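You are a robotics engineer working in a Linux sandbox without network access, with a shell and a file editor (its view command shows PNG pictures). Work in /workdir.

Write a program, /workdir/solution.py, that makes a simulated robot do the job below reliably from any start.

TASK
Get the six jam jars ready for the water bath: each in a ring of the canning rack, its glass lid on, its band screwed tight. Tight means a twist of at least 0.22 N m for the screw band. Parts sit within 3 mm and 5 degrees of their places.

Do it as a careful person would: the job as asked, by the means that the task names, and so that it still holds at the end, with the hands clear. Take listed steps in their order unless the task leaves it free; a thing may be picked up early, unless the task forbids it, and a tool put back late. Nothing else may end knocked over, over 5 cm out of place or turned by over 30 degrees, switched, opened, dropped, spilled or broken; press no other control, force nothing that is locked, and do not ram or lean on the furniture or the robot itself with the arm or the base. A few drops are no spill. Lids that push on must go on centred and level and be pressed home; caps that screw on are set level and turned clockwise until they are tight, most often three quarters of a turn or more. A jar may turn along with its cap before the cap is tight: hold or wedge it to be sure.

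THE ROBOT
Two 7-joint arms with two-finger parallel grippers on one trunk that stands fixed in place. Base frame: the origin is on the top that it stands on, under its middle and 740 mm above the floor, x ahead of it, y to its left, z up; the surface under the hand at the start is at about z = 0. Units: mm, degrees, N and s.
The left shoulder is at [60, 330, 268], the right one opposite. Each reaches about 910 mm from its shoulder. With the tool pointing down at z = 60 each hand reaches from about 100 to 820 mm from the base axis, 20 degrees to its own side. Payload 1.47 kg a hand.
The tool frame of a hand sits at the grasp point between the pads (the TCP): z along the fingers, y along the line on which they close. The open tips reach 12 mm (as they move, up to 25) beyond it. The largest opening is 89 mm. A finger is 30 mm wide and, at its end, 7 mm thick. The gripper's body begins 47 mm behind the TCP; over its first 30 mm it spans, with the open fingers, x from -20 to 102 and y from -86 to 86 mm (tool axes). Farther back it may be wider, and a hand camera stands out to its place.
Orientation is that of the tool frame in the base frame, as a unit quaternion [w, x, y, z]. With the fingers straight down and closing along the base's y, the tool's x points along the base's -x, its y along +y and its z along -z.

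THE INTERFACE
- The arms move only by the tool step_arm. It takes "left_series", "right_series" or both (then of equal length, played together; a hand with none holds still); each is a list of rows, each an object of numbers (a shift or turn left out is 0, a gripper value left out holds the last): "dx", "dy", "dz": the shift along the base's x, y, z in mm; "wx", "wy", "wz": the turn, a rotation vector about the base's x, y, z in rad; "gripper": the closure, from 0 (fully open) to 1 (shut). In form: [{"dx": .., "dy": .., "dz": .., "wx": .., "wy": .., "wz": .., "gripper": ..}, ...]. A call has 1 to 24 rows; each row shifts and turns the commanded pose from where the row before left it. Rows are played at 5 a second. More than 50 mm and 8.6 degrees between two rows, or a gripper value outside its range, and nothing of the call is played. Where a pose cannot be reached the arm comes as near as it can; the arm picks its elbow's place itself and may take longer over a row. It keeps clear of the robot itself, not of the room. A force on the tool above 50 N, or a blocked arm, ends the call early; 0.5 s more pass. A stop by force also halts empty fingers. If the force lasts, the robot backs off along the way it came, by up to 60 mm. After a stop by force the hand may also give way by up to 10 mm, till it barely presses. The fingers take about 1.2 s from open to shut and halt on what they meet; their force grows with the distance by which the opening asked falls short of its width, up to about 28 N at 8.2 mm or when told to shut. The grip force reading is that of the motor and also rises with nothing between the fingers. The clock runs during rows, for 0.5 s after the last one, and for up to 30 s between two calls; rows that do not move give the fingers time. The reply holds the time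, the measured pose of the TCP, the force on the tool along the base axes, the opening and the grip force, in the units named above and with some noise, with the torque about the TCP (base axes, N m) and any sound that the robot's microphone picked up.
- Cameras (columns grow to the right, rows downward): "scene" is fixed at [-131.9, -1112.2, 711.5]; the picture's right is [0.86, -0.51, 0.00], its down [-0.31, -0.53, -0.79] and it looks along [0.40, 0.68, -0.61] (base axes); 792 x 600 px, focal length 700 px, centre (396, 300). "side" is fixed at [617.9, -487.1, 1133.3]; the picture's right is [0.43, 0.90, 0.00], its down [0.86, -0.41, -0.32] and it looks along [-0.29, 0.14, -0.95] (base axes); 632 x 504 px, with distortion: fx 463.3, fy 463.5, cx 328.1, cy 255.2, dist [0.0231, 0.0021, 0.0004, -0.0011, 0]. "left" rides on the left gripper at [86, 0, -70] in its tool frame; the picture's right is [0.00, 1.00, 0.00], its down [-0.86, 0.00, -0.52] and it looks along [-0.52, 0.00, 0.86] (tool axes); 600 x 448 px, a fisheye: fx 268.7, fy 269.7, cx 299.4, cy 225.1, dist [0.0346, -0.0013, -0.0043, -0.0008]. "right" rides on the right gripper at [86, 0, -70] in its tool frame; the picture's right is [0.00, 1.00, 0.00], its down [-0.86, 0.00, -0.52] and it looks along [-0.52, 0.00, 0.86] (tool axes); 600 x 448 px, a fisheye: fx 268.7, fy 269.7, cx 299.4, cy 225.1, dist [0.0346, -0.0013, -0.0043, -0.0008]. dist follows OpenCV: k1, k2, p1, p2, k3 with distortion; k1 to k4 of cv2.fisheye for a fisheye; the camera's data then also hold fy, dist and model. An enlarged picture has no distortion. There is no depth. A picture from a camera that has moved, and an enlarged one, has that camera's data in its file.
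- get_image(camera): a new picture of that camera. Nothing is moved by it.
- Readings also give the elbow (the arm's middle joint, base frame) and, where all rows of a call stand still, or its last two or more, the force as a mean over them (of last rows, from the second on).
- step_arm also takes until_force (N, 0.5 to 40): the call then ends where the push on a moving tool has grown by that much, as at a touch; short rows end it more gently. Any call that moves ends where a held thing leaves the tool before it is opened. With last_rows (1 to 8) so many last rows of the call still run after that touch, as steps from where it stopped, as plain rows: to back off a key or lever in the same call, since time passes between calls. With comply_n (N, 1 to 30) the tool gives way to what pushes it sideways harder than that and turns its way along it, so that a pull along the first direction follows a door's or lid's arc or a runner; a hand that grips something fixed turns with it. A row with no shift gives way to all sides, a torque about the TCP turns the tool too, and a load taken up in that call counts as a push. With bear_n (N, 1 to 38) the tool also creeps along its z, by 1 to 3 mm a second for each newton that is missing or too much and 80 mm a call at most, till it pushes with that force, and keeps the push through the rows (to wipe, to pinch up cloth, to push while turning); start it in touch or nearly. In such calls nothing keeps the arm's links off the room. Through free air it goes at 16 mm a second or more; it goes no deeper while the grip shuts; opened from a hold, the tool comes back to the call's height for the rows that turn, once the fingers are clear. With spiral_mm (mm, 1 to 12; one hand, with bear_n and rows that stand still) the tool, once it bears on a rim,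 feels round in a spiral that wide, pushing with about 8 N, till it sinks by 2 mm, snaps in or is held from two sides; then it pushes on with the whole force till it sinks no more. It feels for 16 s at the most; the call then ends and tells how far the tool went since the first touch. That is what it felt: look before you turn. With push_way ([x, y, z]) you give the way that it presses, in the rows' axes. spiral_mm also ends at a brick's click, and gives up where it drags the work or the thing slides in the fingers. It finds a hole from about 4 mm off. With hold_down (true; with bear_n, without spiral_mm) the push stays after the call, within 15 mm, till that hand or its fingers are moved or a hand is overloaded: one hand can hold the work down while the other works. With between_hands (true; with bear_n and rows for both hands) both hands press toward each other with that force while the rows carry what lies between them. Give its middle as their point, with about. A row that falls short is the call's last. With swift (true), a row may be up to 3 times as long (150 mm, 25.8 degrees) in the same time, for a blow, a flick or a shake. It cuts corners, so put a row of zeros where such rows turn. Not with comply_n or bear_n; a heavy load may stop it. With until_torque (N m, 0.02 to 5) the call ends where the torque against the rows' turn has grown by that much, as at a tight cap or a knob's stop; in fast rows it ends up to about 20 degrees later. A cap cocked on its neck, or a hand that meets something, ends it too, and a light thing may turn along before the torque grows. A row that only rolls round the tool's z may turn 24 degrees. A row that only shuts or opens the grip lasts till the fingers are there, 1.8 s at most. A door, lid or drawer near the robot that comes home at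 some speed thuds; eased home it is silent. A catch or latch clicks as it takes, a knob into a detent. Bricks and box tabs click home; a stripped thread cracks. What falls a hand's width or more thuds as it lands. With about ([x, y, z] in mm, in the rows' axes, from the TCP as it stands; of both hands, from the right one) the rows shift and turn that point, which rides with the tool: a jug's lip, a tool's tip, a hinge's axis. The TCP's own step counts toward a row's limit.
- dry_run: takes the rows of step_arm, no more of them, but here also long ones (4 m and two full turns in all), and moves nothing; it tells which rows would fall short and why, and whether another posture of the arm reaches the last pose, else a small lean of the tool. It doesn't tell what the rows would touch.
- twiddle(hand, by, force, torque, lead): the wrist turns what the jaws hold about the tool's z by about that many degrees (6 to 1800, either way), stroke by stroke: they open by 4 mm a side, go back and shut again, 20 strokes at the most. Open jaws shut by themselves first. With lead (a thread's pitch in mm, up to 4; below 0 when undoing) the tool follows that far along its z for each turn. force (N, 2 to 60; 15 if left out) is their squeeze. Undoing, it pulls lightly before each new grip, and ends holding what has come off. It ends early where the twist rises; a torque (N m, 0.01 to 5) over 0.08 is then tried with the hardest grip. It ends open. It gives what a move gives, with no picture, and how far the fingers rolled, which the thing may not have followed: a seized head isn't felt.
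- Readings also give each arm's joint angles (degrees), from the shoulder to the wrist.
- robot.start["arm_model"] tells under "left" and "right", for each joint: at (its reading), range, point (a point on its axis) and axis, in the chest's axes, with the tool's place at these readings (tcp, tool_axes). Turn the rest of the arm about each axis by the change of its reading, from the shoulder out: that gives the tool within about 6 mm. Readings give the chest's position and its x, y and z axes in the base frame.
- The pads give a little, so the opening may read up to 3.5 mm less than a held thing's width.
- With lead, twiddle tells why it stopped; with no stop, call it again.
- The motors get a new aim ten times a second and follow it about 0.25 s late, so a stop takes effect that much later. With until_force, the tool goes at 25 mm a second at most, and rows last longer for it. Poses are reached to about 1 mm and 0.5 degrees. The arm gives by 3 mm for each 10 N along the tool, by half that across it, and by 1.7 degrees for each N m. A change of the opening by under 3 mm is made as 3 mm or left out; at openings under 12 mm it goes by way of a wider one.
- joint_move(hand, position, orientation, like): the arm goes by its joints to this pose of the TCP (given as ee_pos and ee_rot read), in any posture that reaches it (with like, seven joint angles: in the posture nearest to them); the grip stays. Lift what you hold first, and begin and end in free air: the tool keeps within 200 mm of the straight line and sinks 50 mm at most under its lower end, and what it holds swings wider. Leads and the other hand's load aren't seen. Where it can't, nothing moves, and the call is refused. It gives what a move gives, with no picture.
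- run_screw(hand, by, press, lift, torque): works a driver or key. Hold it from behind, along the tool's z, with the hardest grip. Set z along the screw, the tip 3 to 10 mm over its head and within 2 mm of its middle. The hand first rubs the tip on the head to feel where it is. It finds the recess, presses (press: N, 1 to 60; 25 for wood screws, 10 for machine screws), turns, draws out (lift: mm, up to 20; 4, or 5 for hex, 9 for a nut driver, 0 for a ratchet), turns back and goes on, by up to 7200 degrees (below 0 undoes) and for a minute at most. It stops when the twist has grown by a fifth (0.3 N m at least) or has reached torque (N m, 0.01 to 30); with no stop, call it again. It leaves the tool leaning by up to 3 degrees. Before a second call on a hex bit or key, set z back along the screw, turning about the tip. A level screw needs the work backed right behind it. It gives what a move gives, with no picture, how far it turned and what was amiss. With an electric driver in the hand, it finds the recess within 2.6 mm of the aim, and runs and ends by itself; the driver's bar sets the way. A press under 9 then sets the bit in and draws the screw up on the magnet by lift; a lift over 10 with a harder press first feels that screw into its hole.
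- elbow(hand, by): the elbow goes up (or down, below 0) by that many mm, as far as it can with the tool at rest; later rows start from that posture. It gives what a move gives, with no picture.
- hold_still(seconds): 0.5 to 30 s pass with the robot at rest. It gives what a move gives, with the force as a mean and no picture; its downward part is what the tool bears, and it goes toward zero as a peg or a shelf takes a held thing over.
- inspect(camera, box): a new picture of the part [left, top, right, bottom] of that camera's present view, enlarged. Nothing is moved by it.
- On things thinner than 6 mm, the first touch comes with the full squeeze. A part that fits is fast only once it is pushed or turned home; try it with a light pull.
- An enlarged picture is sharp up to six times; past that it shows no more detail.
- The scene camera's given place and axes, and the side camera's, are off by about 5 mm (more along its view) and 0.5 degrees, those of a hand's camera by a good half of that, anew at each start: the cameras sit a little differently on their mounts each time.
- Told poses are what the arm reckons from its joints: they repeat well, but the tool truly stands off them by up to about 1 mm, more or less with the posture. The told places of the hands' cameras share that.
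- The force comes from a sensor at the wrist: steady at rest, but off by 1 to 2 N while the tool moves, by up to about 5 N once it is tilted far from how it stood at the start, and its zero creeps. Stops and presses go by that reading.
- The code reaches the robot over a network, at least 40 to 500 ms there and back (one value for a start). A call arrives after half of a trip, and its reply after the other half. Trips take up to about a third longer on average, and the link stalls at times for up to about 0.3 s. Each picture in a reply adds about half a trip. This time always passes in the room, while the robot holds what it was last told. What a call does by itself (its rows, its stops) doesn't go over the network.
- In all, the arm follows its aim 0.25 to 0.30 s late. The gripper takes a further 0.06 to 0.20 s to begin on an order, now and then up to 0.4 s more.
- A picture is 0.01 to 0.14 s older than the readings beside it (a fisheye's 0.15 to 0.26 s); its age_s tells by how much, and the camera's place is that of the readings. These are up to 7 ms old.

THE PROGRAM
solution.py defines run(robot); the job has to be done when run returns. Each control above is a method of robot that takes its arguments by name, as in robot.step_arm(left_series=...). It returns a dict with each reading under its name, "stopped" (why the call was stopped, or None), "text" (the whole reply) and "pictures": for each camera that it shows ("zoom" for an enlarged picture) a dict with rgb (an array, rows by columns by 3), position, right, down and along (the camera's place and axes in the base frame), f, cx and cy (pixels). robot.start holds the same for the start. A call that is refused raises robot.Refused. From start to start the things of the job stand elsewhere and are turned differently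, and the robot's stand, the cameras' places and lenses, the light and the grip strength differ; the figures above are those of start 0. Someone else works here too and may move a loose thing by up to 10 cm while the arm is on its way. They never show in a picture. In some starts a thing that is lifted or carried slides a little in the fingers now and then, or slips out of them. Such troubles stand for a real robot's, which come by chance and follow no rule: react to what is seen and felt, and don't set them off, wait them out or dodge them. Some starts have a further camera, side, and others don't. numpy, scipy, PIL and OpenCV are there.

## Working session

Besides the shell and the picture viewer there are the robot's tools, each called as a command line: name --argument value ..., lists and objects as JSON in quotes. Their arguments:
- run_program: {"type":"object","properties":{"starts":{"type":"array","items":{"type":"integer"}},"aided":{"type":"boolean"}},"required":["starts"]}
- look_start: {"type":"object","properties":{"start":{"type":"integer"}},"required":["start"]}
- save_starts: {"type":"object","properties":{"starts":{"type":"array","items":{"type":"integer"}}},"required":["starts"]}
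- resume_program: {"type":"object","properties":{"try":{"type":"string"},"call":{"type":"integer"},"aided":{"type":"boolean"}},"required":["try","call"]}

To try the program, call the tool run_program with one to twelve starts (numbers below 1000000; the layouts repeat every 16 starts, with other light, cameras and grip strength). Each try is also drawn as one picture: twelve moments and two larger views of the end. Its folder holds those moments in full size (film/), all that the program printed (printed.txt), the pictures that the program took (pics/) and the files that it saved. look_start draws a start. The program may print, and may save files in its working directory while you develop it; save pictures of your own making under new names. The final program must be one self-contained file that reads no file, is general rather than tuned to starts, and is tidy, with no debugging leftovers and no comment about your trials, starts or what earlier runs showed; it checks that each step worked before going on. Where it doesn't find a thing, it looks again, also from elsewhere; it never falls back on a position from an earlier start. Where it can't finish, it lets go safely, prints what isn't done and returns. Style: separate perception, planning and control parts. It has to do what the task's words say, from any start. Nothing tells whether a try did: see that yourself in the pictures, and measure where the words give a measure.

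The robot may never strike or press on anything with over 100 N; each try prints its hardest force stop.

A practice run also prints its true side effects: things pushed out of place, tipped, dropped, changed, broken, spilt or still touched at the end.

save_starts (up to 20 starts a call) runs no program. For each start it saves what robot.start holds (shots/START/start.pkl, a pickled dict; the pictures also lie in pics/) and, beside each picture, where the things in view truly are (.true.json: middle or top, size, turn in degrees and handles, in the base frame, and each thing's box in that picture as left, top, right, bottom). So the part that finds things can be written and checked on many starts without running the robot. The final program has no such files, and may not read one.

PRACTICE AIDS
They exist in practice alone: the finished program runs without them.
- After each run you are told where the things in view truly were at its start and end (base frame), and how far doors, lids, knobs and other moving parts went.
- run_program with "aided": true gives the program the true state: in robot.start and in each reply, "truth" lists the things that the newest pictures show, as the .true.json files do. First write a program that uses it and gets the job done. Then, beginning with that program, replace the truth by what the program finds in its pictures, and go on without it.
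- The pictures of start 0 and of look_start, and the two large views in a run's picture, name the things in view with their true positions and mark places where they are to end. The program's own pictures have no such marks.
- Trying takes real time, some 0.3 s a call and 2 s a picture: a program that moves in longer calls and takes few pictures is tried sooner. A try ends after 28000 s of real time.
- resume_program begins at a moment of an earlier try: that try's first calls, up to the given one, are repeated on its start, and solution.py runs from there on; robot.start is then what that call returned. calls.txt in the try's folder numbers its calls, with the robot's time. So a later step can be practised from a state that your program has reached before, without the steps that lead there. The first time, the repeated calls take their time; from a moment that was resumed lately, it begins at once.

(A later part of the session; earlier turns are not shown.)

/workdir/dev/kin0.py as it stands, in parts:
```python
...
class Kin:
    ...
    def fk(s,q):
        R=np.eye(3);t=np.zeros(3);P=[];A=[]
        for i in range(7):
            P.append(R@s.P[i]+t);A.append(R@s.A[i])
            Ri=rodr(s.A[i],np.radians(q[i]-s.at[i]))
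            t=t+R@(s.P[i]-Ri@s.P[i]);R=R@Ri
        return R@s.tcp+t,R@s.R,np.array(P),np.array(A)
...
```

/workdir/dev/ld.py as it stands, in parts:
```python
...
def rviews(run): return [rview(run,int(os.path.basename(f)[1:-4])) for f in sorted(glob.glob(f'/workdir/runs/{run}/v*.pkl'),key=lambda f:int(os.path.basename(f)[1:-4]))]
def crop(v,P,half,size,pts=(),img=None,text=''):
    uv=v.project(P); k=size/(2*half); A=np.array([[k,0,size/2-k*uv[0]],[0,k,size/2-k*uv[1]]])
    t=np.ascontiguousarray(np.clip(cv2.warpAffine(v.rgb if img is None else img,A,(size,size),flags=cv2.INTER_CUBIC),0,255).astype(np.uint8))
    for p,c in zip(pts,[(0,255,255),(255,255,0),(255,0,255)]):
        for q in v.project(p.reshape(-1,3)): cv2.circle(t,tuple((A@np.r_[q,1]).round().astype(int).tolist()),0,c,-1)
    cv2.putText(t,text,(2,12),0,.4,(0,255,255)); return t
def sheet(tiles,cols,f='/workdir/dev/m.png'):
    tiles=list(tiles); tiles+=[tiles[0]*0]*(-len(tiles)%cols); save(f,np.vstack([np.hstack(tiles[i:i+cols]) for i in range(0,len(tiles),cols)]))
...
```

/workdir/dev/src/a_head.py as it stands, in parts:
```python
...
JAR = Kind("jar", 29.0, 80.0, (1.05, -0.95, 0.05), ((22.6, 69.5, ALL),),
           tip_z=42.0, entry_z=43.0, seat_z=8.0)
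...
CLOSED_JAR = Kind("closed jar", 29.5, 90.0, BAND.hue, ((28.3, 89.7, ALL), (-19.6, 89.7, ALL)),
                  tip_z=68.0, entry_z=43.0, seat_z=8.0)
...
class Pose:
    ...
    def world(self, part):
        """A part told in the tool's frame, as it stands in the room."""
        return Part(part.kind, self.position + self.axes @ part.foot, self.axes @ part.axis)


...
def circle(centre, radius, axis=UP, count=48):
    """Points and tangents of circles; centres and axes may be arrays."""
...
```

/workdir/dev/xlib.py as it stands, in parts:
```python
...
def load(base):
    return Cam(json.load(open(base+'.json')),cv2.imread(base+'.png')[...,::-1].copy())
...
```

View /workdir/runs/016_start5/film.png

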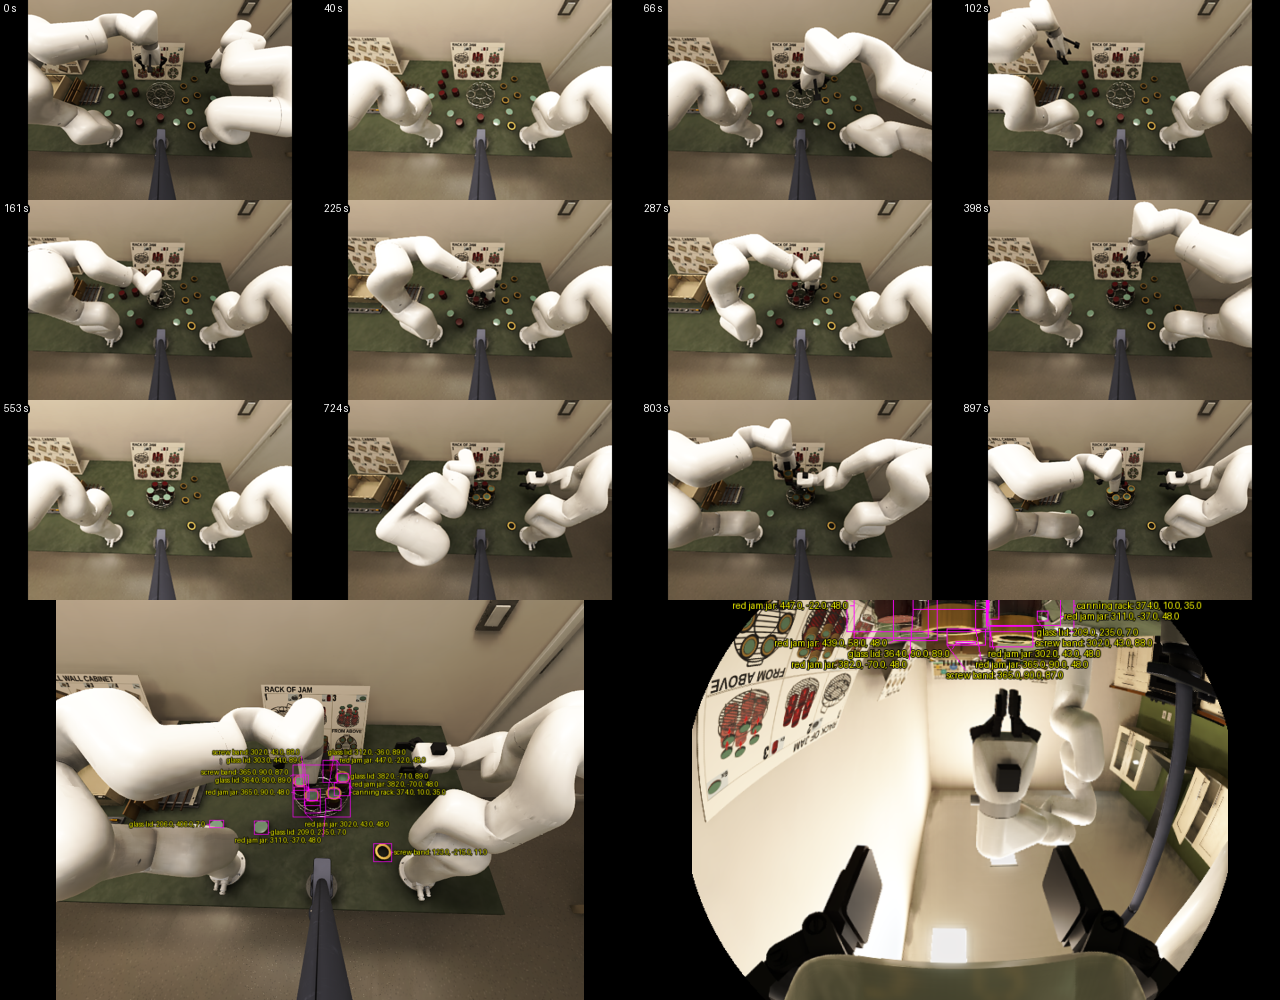

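```bash
cd /workdir && wc -l runs/00[2-9]_start5/printed.txt runs/010_start5/printed.txt; for r in 005 006 007; do echo == $r; cut -c1-170 runs/${r}_start5/printed.txt | tail -n 32; done
```

```text
  134 runs/003_start5/printed.txt
   37 runs/004_start5/printed.txt
   55 runs/005_start5/printed.txt
   21 runs/006_start5/printed.txt
   38 runs/007_start5/printed.txt
   22 runs/008_start5/printed.txt
   19 runs/009_start5/printed.txt
    7 runs/010_start5/printed.txt
  333 total
== 005
move t=46.0 left p=[354.9, 418.1, 159.8] yaw=90.0 tilt=[-0.16  0.  ] F=[-0.1, 0.0, -0.6] M=[0.0, -0.03, -0.01] w=51.1 g=28.1 q=[8, -30, -25, 154, -15, 54, -94] stop=None 
still t=47.2 left p=[355.2, 417.9, 159.9] yaw=90.0 tilt=[-0.16  0.  ] F=[0.0, 0.1, -0.6] M=[-0.01, 0.0, 0.0] w=51.1 g=27.6 q=[8, -30, -25, 154, -15, 54, -94] stop=None 
move t=48.9 right p=[379.1, -199.7, 240.2] yaw=90.1 tilt=[-0.22 49.55] F=[-0.1, 0.5, 0.1] M=[-0.04, -0.02, -0.02] w=88.7 g=0.1 q=[34, -27, -42, 150, 47, 66, 60] stop=None
move t=52.6 left p=[381.0, -110.0, 214.1] yaw=90.0 tilt=[-0.08  0.08] F=[0.1, 0.0, -0.9] M=[0.0, 0.02, -0.01] w=51.1 g=27.1 q=[39, 16, 17, 100, -5, 65, -33] stop=None 
still t=53.8 left p=[380.9, -109.6, 214.3] yaw=90.0 tilt=[-0.08  0.08] F=[0.2, 0.1, -0.6] M=[-0.01, 0.03, -0.01] w=51.1 g=27.3 q=[39, 15, 17, 100, -5, 65, -33] stop=None 
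move t=55.4 left p=[380.0, -109.8, 269.8] yaw=90.0 tilt=[-0.08  0.08] F=[0.0, 0.3, -1.1] M=[-0.04, 0.0, 0.0] w=51.1 g=27.9 q=[39, 14, 17, 93, -4, 74, -33] stop=None 
still t=56.5 left p=[380.2, -109.8, 270.2] yaw=90.0 tilt=[-0.08  0.08] F=[0.1, 0.1, -0.7] M=[-0.02, 0.02, 0.0] w=51.1 g=27.5 q=[39, 14, 17, 94, -4, 74, -33] stop=None 
move t=58.3 right p=[380.4, -330.0, 280.2] yaw=90.2 tilt=[ 0.14 49.56] F=[-0.4, 0.5, -0.3] M=[0.0, -0.03, -0.06] w=88.7 g=0.1 q=[28, -23, -56, 135, 35, 86, 57] stop=None 
move t=59.8 left p=[310.0, -37.9, 150.6] yaw=90.0 tilt=[ 0. -0.] F=[0.0, 0.1, -0.8] M=[0.0, 0.01, 0.0] w=50.7 g=27.6 q=[38, 1, 18, 129, 0, 50, -34] stop=None 
still t=61.0 left p=[309.9, -37.8, 150.3] yaw=90.0 tilt=[-0.08  0.08] F=[0.2, 0.0, -0.8] M=[-0.01, 0.03, 0.0] w=50.7 g=28.1 q=[38, 1, 18, 129, 0, 50, -34] stop=None 
move t=62.1 left p=[308.3, -38.8, 115.3] yaw=90.0 tilt=[-0.08  0.08] F=[0.0, 0.3, -0.9] M=[-0.05, 0.01, 0.0] w=50.7 g=27.1 q=[38, 5, 18, 132, -2, 44, -32] stop=None 
move t=63.9 left p=[309.7, -38.4, 109.4] yaw=90.0 tilt=[0.   0.16] F=[0.4, 0.7, 0.4] M=[-0.02, 0.03, 0.0] w=50.7 g=27.5 q=[38, 6, 18, 132, -3, 43, -32] stop=stopped in ro
still t=65.1 left p=[309.7, -38.4, 109.4] yaw=90.0 tilt=[0.   0.16] F=[0.6, 0.7, -0.1] M=[-0.03, 0.03, 0.01] w=50.7 g=27.6 q=[38, 6, 18, 132, -3, 43, -32] stop=None 
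grip t=66.3 left p=[308.8, -38.4, 109.5] yaw=90.0 tilt=[0.   0.16] F=[0.1, 0.2, -0.2] M=[-0.04, 0.02, 0.0] w=63.6 g=0.1 q=[38, 6, 18, 132, -3, 43, -32] stop=None 
move t=67.5 left p=[309.0, -37.5, 158.9] yaw=90.0 tilt=[ 0. -0.] F=[0.2, 0.1, -0.1] M=[-0.02, 0.02, -0.01] w=63.6 g=0.1 q=[37, 0, 19, 129, 0, 51, -34] stop=None 
[{'name': 'glass lid', 'centre': [309.0, -38.0, 89.0], 'size': [52.0, 52.0, 13.0], 'yaw': -56.0, 'tilt': 0, 'foot_top_z': [82.0, 95.0]}, {'name': 'red jam jar', 'centre':
move t=70.6 left p=[380.3, 199.5, 250.7] yaw=0.2 tilt=[ 0.23 -0.34] F=[0.2, 0.1, -0.2] M=[-0.02, 0.03, 0.0] w=63.6 g=0.1 q=[34, -26, -11, 138, -5, 68, -153] stop=None 
jm t=75.6 left p=[380.5, 100.0, 239.5] yaw=-89.8 tilt=[ -0.14 -49.67] F=[0.2, -0.2, -0.4] M=[-0.06, 0.01, -0.04] w=63.6 g=0.0 q=[11, -20, -3, 150, 70, 65, 57] stop=None 
jm t=77.6 right p=[330.4, -189.7, 200.0] yaw=-179.9 tilt=[ 0.11 -0.11] F=[0.0, -0.1, 0.3] M=[0.01, 0.0, -0.01] w=88.7 g=0.0 q=[27, -32, 0, 151, 0, 61, 27] stop=None 
grip t=78.9 right p=[330.4, -189.9, 199.9] yaw=-180.0 tilt=[ 0.   -0.11] F=[0.0, 0.0, -0.1] M=[-0.01, 0.0, 0.0] w=76.0 g=0.2 q=[27, -32, 0, 151, 0, 61, 27] stop=None 
move t=80.4 right p=[330.2, -189.7, 60.4] yaw=180.0 tilt=[-0.11 -0.11] F=[-0.1, 0.3, -0.1] M=[-0.04, -0.01, 0.0] w=76.0 g=0.0 q=[26, -12, 1, 162, 0, 30, 27] stop=None 
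move t=82.5 right p=[328.8, -190.2, 24.6] yaw=-180.0 tilt=[ 0.   -0.11] F=[0.0, 0.1, 0.0] M=[-0.03, -0.01, 0.0] w=76.0 g=0.1 q=[26, -4, 1, 163, 0, 21, 27] stop=None 
grip t=84.5 right p=[329.1, -190.5, 24.8] yaw=-180.0 tilt=[0.   0.34] F=[0.2, 0.1, 0.1] M=[-0.03, 0.02, 0.0] w=59.3 g=26.8 q=[26, -4, 1, 163, 1, 21, 26] stop=None 
move t=86.1 right p=[329.7, -190.3, 199.1] yaw=-180.0 tilt=[-0.11  0.34] F=[0.2, 0.4, -0.4] M=[-0.06, 0.03, 0.01] w=59.3 g=27.6 q=[27, -32, 0, 151, 1, 61, 27] stop=None 
still t=87.3 right p=[330.0, -190.1, 199.2] yaw=-180.0 tilt=[0.   0.34] F=[0.0, 0.0, 0.0] M=[0.0, 0.0, 0.0] w=59.3 g=27.1 q=[27, -32, 0, 151, 1, 61, 27] stop=None 
move t=90.7 right p=[380.3, 10.3, 215.2] yaw=89.8 tilt=[-0.16  0.16] F=[0.0, 0.2, 0.2] M=[-0.04, -0.01, -0.01] w=59.3 g=27.2 q=[20, 0, 26, 119, 0, 61, 137] stop=None 
still t=91.8 right p=[380.1, 10.7, 215.0] yaw=89.9 tilt=[-0.24  0.24] F=[-0.2, 0.1, -0.1] M=[-0.02, -0.03, 0.0] w=59.3 g=27.1 q=[20, 0, 26, 119, 0, 61, 137] stop=None 
move t=93.4 right p=[379.9, 9.8, 280.0] yaw=89.9 tilt=[-0.24 -0.24] F=[0.1, 0.0, -0.7] M=[-0.02, 0.01, 0.0] w=59.3 g=27.5 q=[20, -2, 26, 110, 1, 72, 136] stop=None 
still t=94.6 right p=[379.9, 10.1, 280.1] yaw=90.0 tilt=[-0.16 -0.16] F=[0.0, 0.1, 0.0] M=[-0.02, 0.0, 0.0] w=59.3 g=27.6 q=[20, -2, 26, 110, 1, 72, 136] stop=None 
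move t=96.4 left p=[379.3, 229.8, 280.1] yaw=-90.0 tilt=[  0.   -49.74] F=[0.2, 0.0, -0.6] M=[-0.09, 0.01, -0.04] w=63.6 g=0.0 q=[0, -22, -17, 144, 51, 83, 56] stop=None 
move t=99.3 right p=[309.0, -38.9, 160.3] yaw=179.9 tilt=[ 0. -0.] F=[-0.2, -0.2, -0.1] M=[0.02, -0.01, -0.01] w=59.3 g=27.3 q=[28, -12, 21, 141, 6, 51, 45] stop=None 
still t=100.5 right p=[308.9, -38.7, 160.3] yaw=179.8 tilt=[-0.   -0.11] F=[0.0, 0.3, 0.1] M=[-0.05, -0.01, 0.0] w=59.3 g=26.7 q=[28, -12, 21, 141, 6, 51, 45] stop=None 
== 006
move t=101.6 right p=[309.2, -38.5, 125.4] yaw=179.8 tilt=[-0.   -0.11] F=[-0.1, -0.4, -0.1] M=[0.05, 0.0, -0.01] w=59.3 g=27.4 q=[28, -8, 22, 143, 4, 44, 46] stop= 
move t=103.4 right p=[309.8, -37.4, 119.6] yaw=179.8 tilt=[-0.   -0.11] F=[-0.1, 0.0, 0.5] M=[-0.02, 0.0, 0.0] w=59.3 g=27.6 q=[28, -7, 22, 144, 4, 43, 47] stop=stopped i
still t=104.5 right p=[309.9, -38.6, 119.6] yaw=179.8 tilt=[-0.   -0.11] F=[-0.3, 0.3, 0.3] M=[-0.01, 0.01, 0.0] w=59.3 g=27.0 q=[28, -7, 22, 144, 4, 43, 47] stop= 
    [('canning r', [374.0, 10.0, 35.0], -84.0, 0, [0.0, 69.0]), ('glass lid', [309.0, -39.0, 89.0], -56.0, 0, [82.0, 95.0]), ('red jam j', [309.0, -39.0, 48.0], -166.0, 0
 t=109.1 right p=[309.8, -38.3, 110.3] yaw=-0.0 tilt=[0.11 0.  ] F=[-0.1, 0.0, 0.2] M=[-0.01, -0.02, 0.0] w=59.3 g=27.9 q=[38, -6, 11, 144, 2, 41, -132] stop= 
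    [('canning r', [374.0, 10.0, 35.0], -84.0, 0, [0.0, 69.0]), ('glass lid', [309.0, -37.0, 89.0], -44.0, 0, [82.0, 95.0]), ('red jam j', [309.0, -38.0, 48.0], -159.0, 0
 t=110.6 right p=[310.1, -37.6, 106.8] yaw=-30.2 tilt=[-0.03 -0.11] F=[0.3, -0.3, 3.5] M=[-0.05, 0.05, 0.03] w=59.3 g=27.4 q=[36, -5, 13, 144, 2, 40, -102] stop= 
 t=112.0 right p=[310.1, -37.8, 106.6] yaw=-60.2 tilt=[-0.06 -0.1 ] F=[0.9, -0.8, 3.8] M=[-0.09, 0.1, 0.03] w=59.3 g=27.7 q=[35, -5, 15, 144, 2, 40, -72] stop= 
    [('canning r', [374.0, 10.0, 35.0], -84.0, 0, [0.0, 69.0]), ('glass lid', [309.0, -36.0, 89.0], -56.0, 0, [82.0, 95.0]), ('red jam j', [310.0, -37.0, 48.0], -171.0, 0
 t=113.6 right p=[310.1, -37.7, 106.3] yaw=-90.2 tilt=[-0.16  0.  ] F=[0.2, -0.8, 3.7] M=[-0.05, 0.05, 0.02] w=59.3 g=27.7 q=[33, -5, 16, 144, 2, 40, -42] stop= 
 t=114.9 right p=[310.0, -37.8, 106.0] yaw=-120.0 tilt=[-0.06  0.1 ] F=[0.7, 0.3, 3.7] M=[-0.02, 0.06, 0.02] w=59.3 g=27.8 q=[32, -5, 18, 145, 3, 40, -13] stop= 
    [('canning r', [374.0, 10.0, 35.0], -84.0, 0, [0.0, 69.0]), ('glass lid', [310.0, -36.0, 89.0], -64.0, 0, [82.0, 95.0]), ('red jam j', [311.0, -37.0, 48.0], -178.0, 0
 t=116.4 right p=[309.7, -37.4, 105.6] yaw=-150.1 tilt=[-0.06  0.22] F=[-1.2, 0.8, 4.1] M=[-0.02, 0.07, 0.03] w=59.3 g=27.1 q=[30, -5, 20, 145, 3, 40, 17] stop= 
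 t=117.7 right p=[309.5, -37.3, 105.4] yaw=-179.9 tilt=[0.11 0.23] F=[-1.1, 0.9, 4.4] M=[-0.08, 0.07, 0.02] w=59.3 g=27.1 q=[28, -5, 21, 145, 3, 40, 47] stop= 
    [('canning r', [374.0, 10.0, 35.0], -84.0, 0, [0.0, 69.0]), ('glass lid', [310.0, -36.0, 89.0], -65.0, 0, [82.0, 95.0]), ('red jam j', [311.0, -37.0, 48.0], -179.0, 0
 t=119.3 right p=[309.8, -37.2, 105.1] yaw=150.0 tilt=[0.14 0.08] F=[-1.0, 0.8, 4.1] M=[-0.04, 0.07, 0.03] w=59.3 g=27.1 q=[26, -5, 23, 145, 3, 40, 77] stop= 
 t=120.6 right p=[310.4, -37.0, 104.7] yaw=119.7 tilt=[0.06 0.1 ] F=[0.2, -0.1, 5.5] M=[-0.09, -0.04, 0.02] w=59.3 g=27.4 q=[25, -5, 25, 145, 3, 40, 107] stop= 
    [('canning r', [374.0, 10.0, 35.0], -84.0, 0, [0.0, 69.0]), ('glass lid', [311.0, -37.0, 89.0], -67.0, 0, [82.0, 95.0]), ('red jam j', [311.0, -38.0, 48.0], 178.0, 0,
 t=122.1 right p=[310.3, -37.3, 104.4] yaw=90.0 tilt=[0.32 0.16] F=[0.8, 0.7, 3.6] M=[-0.06, 0.09, 0.02] w=59.3 g=27.3 q=[23, -5, 27, 145, 3, 40, 137] stop= 
 t=123.4 right p=[310.6, -37.7, 103.7] yaw=59.9 tilt=[0.3  0.17] F=[0.2, -0.1, 5.9] M=[-0.06, 0.1, 0.02] w=59.3 g=27.3 q=[21, -5, 28, 145, 4, 40, 167] stop= 
    [('canning r', [374.0, 10.0, 35.0], -84.0, 0, [0.0, 69.0]), ('glass lid', [310.0, -38.0, 89.0], -70.0, 0, [82.0, 95.0]), ('red jam j', [310.0, -39.0, 48.0], 175.0, 0,
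== 007
    [('can', [374.0, 10.0, 35.0], -84.0, 0), ('gla', [310.0, -36.0, 89.0], -79.0, 0), ('red', [310.0, -37.0, 48.0], 167.0, 0), ('scr', [310.0, -37.0, 89.0], 91.0, 0)]
[310.2, -37.8, 101.8] [0.4, 0.7, 3.5] [-0.06, 0.05, 0.02] None
[310.4, -37.7, 101.5] [-0.2, -0.1, 5.6] [-0.1, -0.15, 0.02] None
    [('can', [374.0, 10.0, 35.0], -84.0, 0), ('gla', [310.0, -37.0, 89.0], -82.0, 0), ('red', [310.0, -37.0, 48.0], 163.0, 0), ('scr', [310.0, -37.0, 89.0], 31.0, 0)]
[310.3, -37.6, 101.5] [0.0, 0.0, 5.5] [-0.07, -0.12, 0.02] None
[310.1, -37.3, 101.2] [0.7, 0.6, 4.0] [-0.07, -0.02, 0.02] None
    [('can', [374.0, 10.0, 35.0], -84.0, 0), ('gla', [310.0, -36.0, 89.0], -88.0, 0), ('red', [310.0, -37.0, 48.0], 158.0, 0), ('scr', [310.0, -37.0, 88.0], -29.0, 0)]
[310.4, -37.2, 100.7] [-0.7, 0.8, 5.4] [-0.1, 0.01, 0.02] None
[310.1, -37.8, 100.5] [0.8, 1.2, 3.3] [-0.04, 0.07, 0.0] None
    [('can', [374.0, 10.0, 35.0], -84.0, 0), ('gla', [310.0, -37.0, 89.0], -96.0, 0), ('red', [310.0, -38.0, 48.0], 150.0, 0), ('scr', [310.0, -38.0, 88.0], -89.0, 0)]
[310.3, -37.5, 100.2] [0.6, -0.9, 4.5] [-0.08, 0.08, 0.01] None
[310.2, -37.7, 99.6] [0.2, 0.6, 4.1] [-0.06, 0.08, 0.02] None
    [('can', [374.0, 10.0, 35.0], -84.0, 0), ('gla', [310.0, -37.0, 89.0], -104.0, 0), ('red', [310.0, -38.0, 48.0], 141.0, 0), ('scr', [310.0, -38.0, 87.0], -149.0, 0)]
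grip t=148.5 right p=[309.6, -38.5, 98.6] yaw=59.9 tilt=[0.1  0.06] F=[0.3, 0.1, 0.2] M=[-0.01, 0.05, 0.0] w=68.4 g=0.1 q=[21, -4, 29, 145, 4, 39, 167] stop= 
 t=152.2 right p=[309.3, -38.5, 99.2] yaw=0.3 tilt=[ 0.   -0.11] F=[0.5, 0.1, 0.3] M=[-0.01, 0.07, 0.0] w=68.4 g=0.0 q=[34, -4, 16, 145, 2, 39, -132] stop= 
grip t=154.2 right p=[309.5, -38.3, 99.0] yaw=-0.1 tilt=[0. 0.] F=[0.1, -0.1, 0.1] M=[0.02, 0.03, -0.01] w=58.3 g=27.2 q=[34, -4, 16, 145, 2, 39, -132] stop= 
    [('can', [374.0, 10.0, 35.0], -84.0, 0), ('gla', [310.0, -37.0, 89.0], -105.0, 0), ('red', [310.0, -38.0, 48.0], 140.0, 0), ('scr', [310.0, -38.0, 87.0], -149.0, 0)]
[309.9, -37.9, 98.9] [0.8, 0.1, 3.8] [-0.1, 0.08, 0.04] None
[310.0, -37.5, 98.8] [1.1, -0.8, 4.2] [-0.06, 0.06, 0.02] None
    [('can', [374.0, 10.0, 35.0], -84.0, 0), ('gla', [311.0, -37.0, 89.0], -142.0, 0), ('red', [310.0, -38.0, 48.0], 103.0, 0), ('scr', [310.0, -38.0, 87.0], 151.0, 0)]
[309.8, -37.8, 98.8] [0.0, 0.9, 4.1] [0.0, 0.07, 0.01] None
[310.5, -37.4, 98.8] [-0.1, 0.4, 5.9] [-0.09, -0.11, 0.04] None
    [('can', [374.0, 10.0, 35.0], -84.0, 0), ('gla', [311.0, -38.0, 89.0], 158.0, 0), ('red', [310.0, -37.0, 48.0], 43.0, 0), ('scr', [311.0, -37.0, 87.0], 91.0, 0)]
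[310.0, -37.8, 98.7] [0.7, 0.2, 6.0] [-0.09, 0.01, 0.06] None
[310.2, -37.5, 98.7] [0.6, -0.7, 6.5] [-0.11, -0.01, 0.03] None
    [('can', [374.0, 10.0, 35.0], -84.0, 0), ('gla', [310.0, -38.0, 89.0], 98.0, 0), ('red', [310.0, -37.0, 48.0], -17.0, 0), ('scr', [310.0, -37.0, 87.0], 31.0, 0)]
[309.9, -37.9, 98.6] [0.8, -0.8, 4.8] [-0.09, 0.05, 0.04] None
[310.1, -38.1, 98.5] [-0.1, -0.7, 5.1] [-0.04, 0.09, 0.04] None
    [('can', [374.0, 10.0, 35.0], -84.0, 0), ('gla', [309.0, -38.0, 89.0], 38.0, 0), ('red', [310.0, -38.0, 48.0], -77.0, 0), ('scr', [310.0, -38.0, 87.0], -30.0, 0)]
[309.7, -37.6, 98.5] [-0.2, -0.1, 5.3] [-0.02, 0.1, 0.05] None
[309.8, -37.7, 98.5] [-0.6, 0.6, 5.2] [0.04, 0.13, 0.02] None
    [('can', [374.0, 10.0, 35.0], -84.0, 0), ('gla', [309.0, -37.0, 89.0], -22.0, 0), ('red', [310.0, -38.0, 48.0], -137.0, 0), ('scr', [310.0, -38.0, 87.0], -90.0, 0)]
```

```bash
cd /workdir && for r in 008 009 010; do echo == $r; cut -c1-150 runs/${r}_start5/printed.txt | tail -n 22; done; tail -n 22 runs/008_start5/solution.py | cut -c1-200; cat dev/kin0.py | head -60
```

```text
== 008
grip t=176.5 right p=[309.0, -38.0, 98.3] yaw=0.2 tilt=[ 0.11 -0.11] F=[0.2, -0.3, 0.6] M=[0.04, 0.03, 0.0] w=59.3 g=26.7 q=[33, -4, 17, 145, 2, 39, -
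    [('can', [374.0, 10.0, 35.0], -84.0, 0), ('red', [310.0, -38.0, 48.0], -137.0, 0), ('scr', [310.0, -38.0, 87.0], -90.0, 0)]
10 [309.8, -36.7, 98.0] [-1.7, -0.1, 10.0] [-0.12, 0.11, 0.09] None
10 [310.3, -36.5, 98.0] [-2.3, -0.8, 12.1] [-0.18, 0.15, 0.08] None
10 [310.3, -36.3, 97.9] [-1.2, 0.5, 9.1] [-0.07, 0.04, 0.06] None
10 [310.5, -36.8, 97.8] [-1.5, 0.3, 9.6] [-0.12, 0.16, 0.07] None
    [('can', [374.0, 10.0, 35.0], -84.0, 0), ('red', [311.0, -37.0, 48.0], 152.0, 0), ('scr', [311.0, -37.0, 87.0], -162.0, 0)]
20 [310.6, -35.5, 93.7] [-4.5, -1.0, 15.8] [0.03, 0.22, 0.11] None
20 [311.0, -35.2, 89.4] [-2.2, -1.5, 16.5] [-0.01, 0.09, 0.08] None
20 [311.1, -35.0, 85.9] [-2.9, -1.8, 17.9] [-0.05, 0.07, 0.11] None
20 [311.0, -35.0, 85.4] [-3.6, -2.2, 18.3] [-0.02, 0.01, 0.11] None
    [('can', [374.0, 10.0, 35.0], -84.0, 0), ('red', [310.0, -36.0, 48.0], 94.0, 0), ('scr', [310.0, -36.0, 87.0], 139.0, 0)]
30 [312.9, -34.7, 73.0] [-1.5, -3.1, 22.6] [-0.27, 0.09, 0.17] None
30 [314.1, -35.5, 63.0] [0.3, -5.0, 26.4] [-0.48, 0.21, 0.3] None
30 [314.7, -35.1, 63.2] [1.4, -7.1, 30.6] [-0.5, 0.47, 0.5] None
30 [314.7, -35.0, 63.2] [2.4, -6.2, 27.8] [-0.45, 0.45, 0.41] None
    [('can', [380.0, 7.0, 35.0], -90.0, 0), ('red', [312.0, -33.0, 48.0], 23.0, 0), ('scr', [312.0, -33.0, 87.0], 67.0, 0)]
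38 [314.9, -33.2, 63.2] [-0.9, -1.4, 1.2] [-0.09, 0.12, -0.02] stopped in row 5 (right hand): the force on the tool passed its limit at 50 N (the read
38 [319.9, -27.6, 62.9] [-2.4, -6.8, 38.9] [-0.47, 0.59, 0.77] None
38 [320.7, -27.5, 63.1] [-1.3, -6.7, 38.6] [-0.51, 0.59, 0.75] None
38 [320.4, -27.4, 63.2] [-3.3, -6.5, 38.7] [-0.47, 0.48, 0.88] None
    [('can', [396.0, -2.0, 35.0], -104.0, 0), ('red', [321.0, -23.0, 48.0], -38.0, 0), ('scr', [321.0, -23.0, 87.0], 6.0, 0)]
== 009
move t=173.0 right p=[309.6, -38.3, 101.0] yaw=110.0 tilt=[0.07 0.09] F=[-0.1, -0.1, 0.4] M=[0.0, 0.0, 0.01] w=67.6 g=0.0 q=[22, -5, 27, 145, 4, 39, 1
grip t=174.8 right p=[309.7, -38.3, 101.3] yaw=110.1 tilt=[0.04 0.25] F=[0.3, -0.1, 0.3] M=[0.01, 0.05, 0.0] w=58.7 g=26.6 q=[22, -5, 27, 145, 4, 39, 
move t=176.7 right p=[308.6, -39.2, 220.4] yaw=110.0 tilt=[-0.09  0.07] F=[0.0, -0.4, -3.5] M=[0.05, -0.01, 0.0] w=58.7 g=27.0 q=[23, -18, 24, 135, 8,
still t=177.8 right p=[308.2, -38.7, 220.3] yaw=110.1 tilt=[0.07 0.09] F=[0.1, 0.0, -3.5] M=[0.0, 0.01, 0.0] w=58.7 g=27.2 q=[23, -18, 24, 135, 8, 62,
    [('red', [308.0, -38.0, 167.0], -137.0, 0), ('scr', [308.0, -38.0, 206.0], -90.0, 0)]
[[ 0.   -0.97  0.26]
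 [ 0.   -0.26 -0.97]
 [ 1.    0.   -0.  ]]
grip t=179.6 left p=[379.4, 229.8, 280.3] yaw=-90.0 tilt=[ -0.18 -49.65] F=[0.3, 0.2, -0.7] M=[-0.11, 0.02, -0.04] w=88.7 g=0.0 q=[0, -22, -17, 144, 5
jm t=182.8 left p=[285.8, 48.8, 160.2] yaw=-180.0 tilt=[ 14.76 -55.36] F=[0.5, 0.1, -0.5] M=[-0.1, -0.03, -0.08] w=88.7 g=0.1 q=[98, -31, -90, 173, 11
move t=184.5 left p=[307.7, -33.5, 159.7] yaw=142.4 tilt=[ 14.72 -55.37] F=[0.3, 0.0, -0.8] M=[-0.12, -0.03, -0.04] w=88.7 g=0.1 q=[128, -44, -103, 16
    [('red', [308.0, -38.0, 167.0], -137.0, 0), ('scr', [308.0, -38.0, 206.0], -90.0, 0)]
grip t=187.0 left p=[307.2, -33.0, 159.7] yaw=-180.0 tilt=[ 14.67 -55.39] F=[0.2, -0.1, -0.8] M=[-0.13, -0.05, -0.07] w=57.2 g=27.5 q=[128, -44, -102,
still t=188.2 right p=[308.7, -38.6, 220.3] yaw=110.1 tilt=[0.07 0.09] F=[0.5, 0.0, -2.6] M=[0.03, 0.0, 0.0] w=58.7 g=26.6 q=[23, -18, 24, 135, 8, 62,
 t=188.2 left p=[307.2, -33.0, 159.7] yaw=52.4 tilt=[ 14.61 -55.4 ] F=[0.0, 0.0, -0.7] M=[-0.13, -0.02, -0.06] w=57.2 g=28.0 q=[128, -44, -102, 160, 1
0 107.1 [1.7, -0.2, -3.4] 0.18 -0.25 None None
1 104.3 [0.9, -0.6, -3.0] 0.38 -0.45 None None
2 101.4 [0.6, -0.4, -2.7] 0.58 -0.64 None None
    [('red', [309.0, -38.0, 167.0], -138.0, 0), ('scr', [309.0, -38.0, 205.0], -99.0, 0)]
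== 010
 t=191.5 right p=[308.9, -38.6, 220.2] yaw=104.3 tilt=[0.14 0.18] F=[0.9, -0.6, -3.0] M=[0.01, 0.0, 0.38] w=58.7 g=26.8 q=[22, -18, 25, 135, 9, 62, 11
    [('gla', -23.0, 0, [201.0, 214.0]), ('red', -138.0, 0, [127.0, 207.0]), ('scr', -96.0, 0, [195.0, 216.0])]
    [('gla', -22.0, 0, [201.0, 214.0]), ('red', -137.0, 0, [127.0, 207.0]), ('scr', -95.0, 0, [195.0, 216.0])]
[(104.1, -0.15), (104.7, -0.27), (104.9, -0.19), (105.7, -0.17), (106.0, -0.2), (106.8, -0.16), (107.1, -0.14), (107.7, -0.11), (108.2, -0.12), (108.6
    [('gla', -22.0, 0, [201.0, 214.0]), ('red', -137.0, 0, [127.0, 207.0]), ('scr', -88.0, 0, [195.0, 216.0])]
[(110.1, -0.02), (109.0, 0.04), (108.1, 0.09), (107.2, 0.11), (106.3, 0.19), (105.5, 0.2), (104.4, 0.22), (103.6, 0.3), (102.8, 0.39), (102.0, 0.53), 
    [('gla', -24.0, 0, [200.0, 214.0]), ('red', -138.0, 0, [126.0, 207.0]), ('scr', -100.0, 0, [194.0, 216.0])]
import sys; sys.path.insert(0,'/workdir/dev')
from xlib import *
def run(robot):
    x=X(robot); L='left';H='right'
    ring=np.array([309.2,-38.3])
    def tr():
        x.pic(H); print('   ',[(t['name'][:3],t['centre'],t['yaw'],t['tilt']) for t in x.truth if (np.hypot(*(np.array(t['centre'][:2])-ring))<30 or 'rack' in t['name']) and 'lid' not in t['name']])
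    x.step(H,[dict(dz=1.2)],tag=None)
    x.grip(H,68,tag=None); x.step(H,[dict(wz=np.radians(20))]*15,tag=None); x.grip(H,0); tr()
    for F in (10,20,30,38):
        for i in range(4):
            r=x.step(H,[dict(wz=-np.radians(3))]*6,bear_n=F,tag=None)
            print(F,r['right_ee_pos'],r['right_ft_force'],r['right_moment'],r['stopped'])
        tr()
import numpy as np, pickle, json, glob
from scipy.spatial.transform import Rotation as Rot
def rodr(a,t):
    K=np.array([[0,-a[2],a[1]],[a[2],0,-a[0]],[-a[1],a[0],0]])
    return np.eye(3)+np.sin(t)*K+(1-np.cos(t))*K@K
class Kin:
    def __init__(s,start,hand):
        m=start['arm_model'][hand]
        C=np.array(start['chest axes']).T; c=np.array(start['chest position'])
        s.at=np.array(m['at']); s.lim=np.array(m['range'])
        s.P=np.array(m['point'])@C.T+c; s.A=np.array(m['axis'])@C.T
        s.A/=np.linalg.norm(s.A,axis=1)[:,None]
        s.tcp=C@np.array(m['tcp'])+c; s.R=C@np.array(m['tool_axes']).T
    def fk(s,q):
        R=np.eye(3);t=np.zeros(3);P=[];A=[]
        for i in range(7):
            P.append(R@s.P[i]+t);A.append(R@s.A[i])
            Ri=rodr(s.A[i],np.radians(q[i]-s.at[i]))
            t=t+R@(s.P[i]-Ri@s.P[i]);R=R@Ri
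        return R@s.tcp+t,R@s.R,np.array(P),np.array(A)
    def ik(s,p,Rt,q,margin=2,it=80):
        q=np.array(q,float)
        for k in range(it):
            x,R,P,A=s.fk(q)
            e=np.r_[p-x,200*Rot.from_matrix(Rt@R.T).as_rotvec()]
            if np.linalg.norm(e)<0.3: return q
            J=np.r_[np.cross(A,x-P).T,200*A.T]
            free=np.ones(7,bool)
            for _ in range(3):
                Jf=J*free
                dq=np.degrees(Jf.T@np.linalg.solve(Jf@Jf.T+100*np.eye(6),e))
                hit=((q>=s.lim[:,1]-margin)&(dq>0))|((q<=s.lim[:,0]+margin)&(dq<0))
                if not hit.any():break
                free&=~hit
            dq*=min(1,20/max(np.abs(dq).max(),1e-9))
            q=np.clip(q+dq,s.lim[:,0]+margin,s.lim[:,1]-margin)
        return None
def down(yaw): return Rot.from_euler('z',yaw,degrees=True).as_matrix()@np.diag([-1,1,-1.])
if __name__=='__main__':
    np.set_printoptions(precision=1,suppress=True,linewidth=150)
    d=pickle.load(open('shots/0/start.pkl','rb'))
    for h in ('left','right'):
        k=Kin(d,h); x,R,P,A=k.fk(np.zeros(7)); print(h,x,R,P,A,sep='\n')
    k=Kin(d,'left')
    print(k.fk([73.1, -78.2, -70.8, 181.1, -70.8, 77.6, -105.9])[:2])
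    k=Kin(d,'right');rng=np.random.default_rng(0)
    for z in (8,70,150,250):
      for r in (100,115,130,150,175,200,230,260):
        sol=[]
        for i in range(30):
            q=k.ik(np.array([60+r,-330,z]),down(rng.uniform(-180,180)),rng.uniform(k.lim[:,0],k.lim[:,1]))
            if q is not None: sol.append(q)
        sol.sort(key=lambda q:-k.fk(q)[2][3,2])
        print(z,r,len(sol),sol[0] if sol else None,k.fk(sol[0])[2][3] if sol else None)
```

```bash
cd /workdir && python3 - <<'E'
import sys; sys.path.insert(0,'dev')
from kin0 import *
np.set_printoptions(precision=2,suppress=True,linewidth=150)
d=pickle.load(open('shots/0/start.pkl','rb'))
k=Kin(d,'left'); x,R,P,A=k.fk(np.zeros(7)); print(x,R,np.c_[P,A,k.lim],sep='\n')
E
grep -n "" runs/016_start3/calls.txt | sed -n 334,345p | cut -c1-250; grep -h "pick\|held" runs/016_start3/log.txt | sed 's/.*\(pick\|held\).*\(\[[^[]*\]\)$/\1 \2/' | tr '\n' ' '
```

```text
[ -41.15  329.82 1150.22]
[[-1.  0. -0.]
 [-0. -1. -0.]
 [-0. -0.  1.]]
[[  59.87  329.82  268.      0.      0.     -1.   -175.    175.  ]
 [  59.87  329.82  268.     -0.      1.      0.   -116.    118.  ]
 [  59.81  329.81  561.03    0.      0.     -1.   -175.    175.  ]
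 [ 112.34  329.82  561.03   -0.      1.      0.     -3.    181.  ]
 [  34.83  329.8   903.49    0.      0.     -1.   -175.    175.  ]
 [  34.83  329.8   903.49   -0.      1.      0.    -95.    178.  ]
 [ -41.17  329.76 1000.42    0.      0.     -1.   -175.    175.  ]]
334:334 590.6 s hold_still
335:335 591.0 s get_image
336:336 592.6 s step_arm
337:337 593.0 s dry_run
338:338 596.5 s step_arm
339:339 598.0 s hold_still
340:340 598.4 s get_image
341:341 600.4 s step_arm
342:342 601.8 s step_arm
pick [-58, -59, 62, 155, 53, 73, 88] held [-25, -64, 58, 147, 50, 84, 65] pick [-86, -44, 58, 128, 37, 81, 68] pick [-70, -50, 64, 152, 49, 66, 61] held [-27, -52, 50, 151, 39, 73, 0] pick [-66, -44, 41, 163, 32, 58, 4] held [-10, -49, 50, 150, 38, 71, -44] pick [-78, -21, 50, 147, 21, 49, -27] held [-40, -31, 58, 139, 29, 62, -58] pick [-67, -6, 74, 135, 8, 46, -66] held [-39, 8, 82, 123, -9, 56, -127] pick [-91, -59, 44, 165, 28, 84, -37] held [-70, -31, 95, 114, 26, 84, -23] pick [-129, -41, 111, 121, 49, 54, -34] held [-21, -47, 49, 156, 38, 64, -110] pick [-36, -36, 103, 132, 49, 50, -105] held [-38, -32, 54, 148, 31, 57, -123] pick [-44, -36, 119, 118, 42, 50, -118] held [-14, -46, 56, 152, 41, 64, -68] pick [-88, -64, 127, 63, 48, 73, -50] held [-50, -36, 69, 141, 39, 60, -64] held [-50, -34, 68, 140, 38, 60, -64] held [-49, -34, 68, 141, 37, 59, -63] pick [34, 29, 51, 120, -32, 46, 132] held [-6, 3, 62, 129, -3, 50, 78] 
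```

View /workdir/runs/016_start3/film.png

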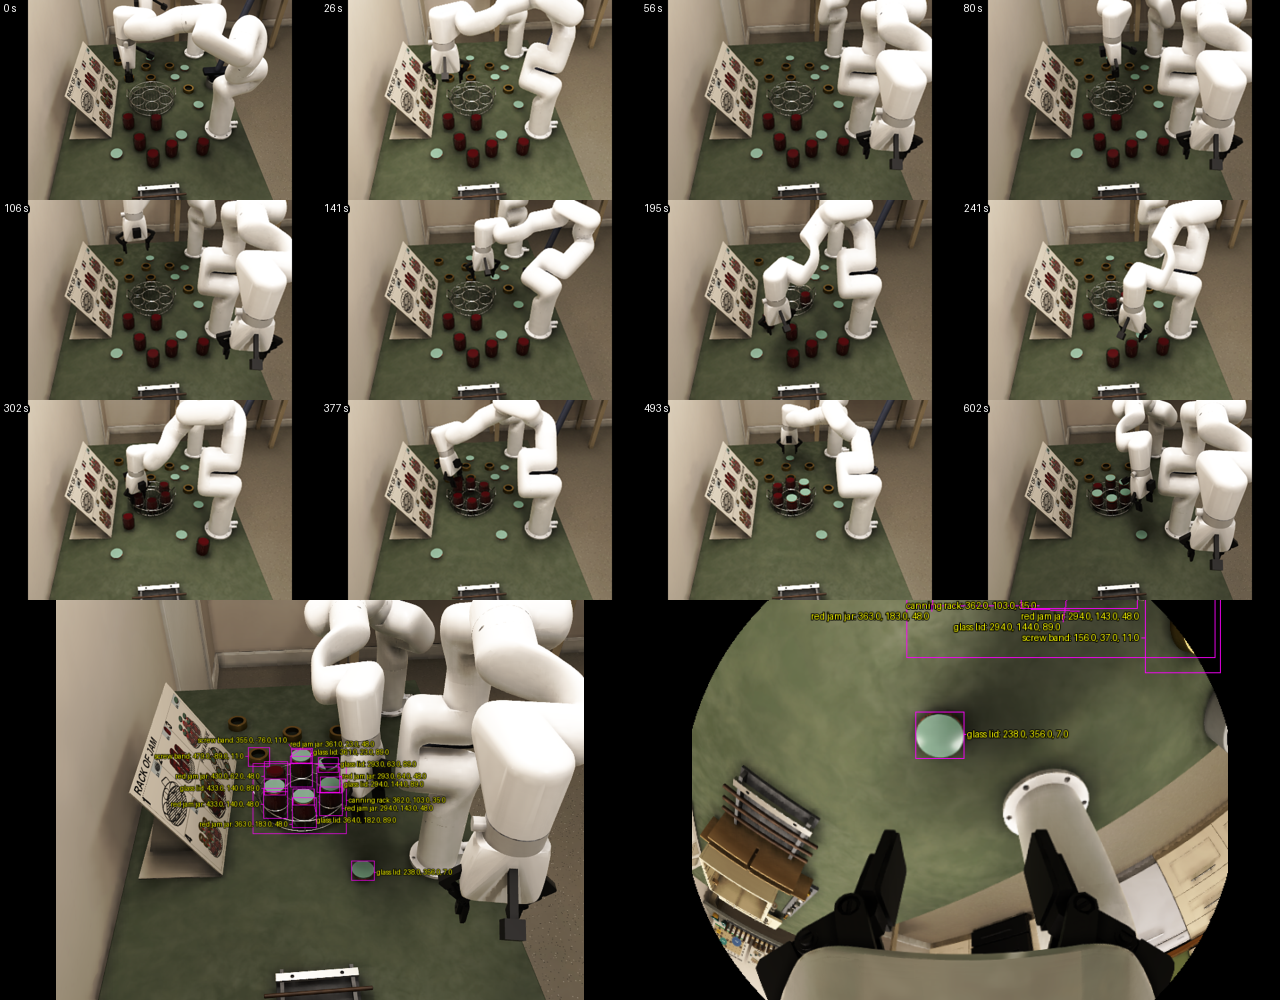

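```bash
cd /workdir/dev && cat > t9.py <<'E'
from ld import *
tiles=[]
for run in ('016_start5','016_start12','016_start3'):
    vs=[v for v in rviews(run) if v.held and v.held.kind in (JAR,CLOSED_JAR)]
    for v in vs[:2]+vs[-2:]:
        w=v.hand.world(v.held)
        pts=[circle(w.foot,29,w.axis,24)[0],circle(w.foot+80*w.axis,26,w.axis,24)[0],circle(w.foot+69.5*w.axis,22.6,w.axis,24)[0]]
        tiles.append(crop(v,w.foot+50*w.axis,150,400,pts,text=f'{run} {v.n}'))
sheet(tiles,4)
E
python3 t9.py
```

```text
(no output)
```

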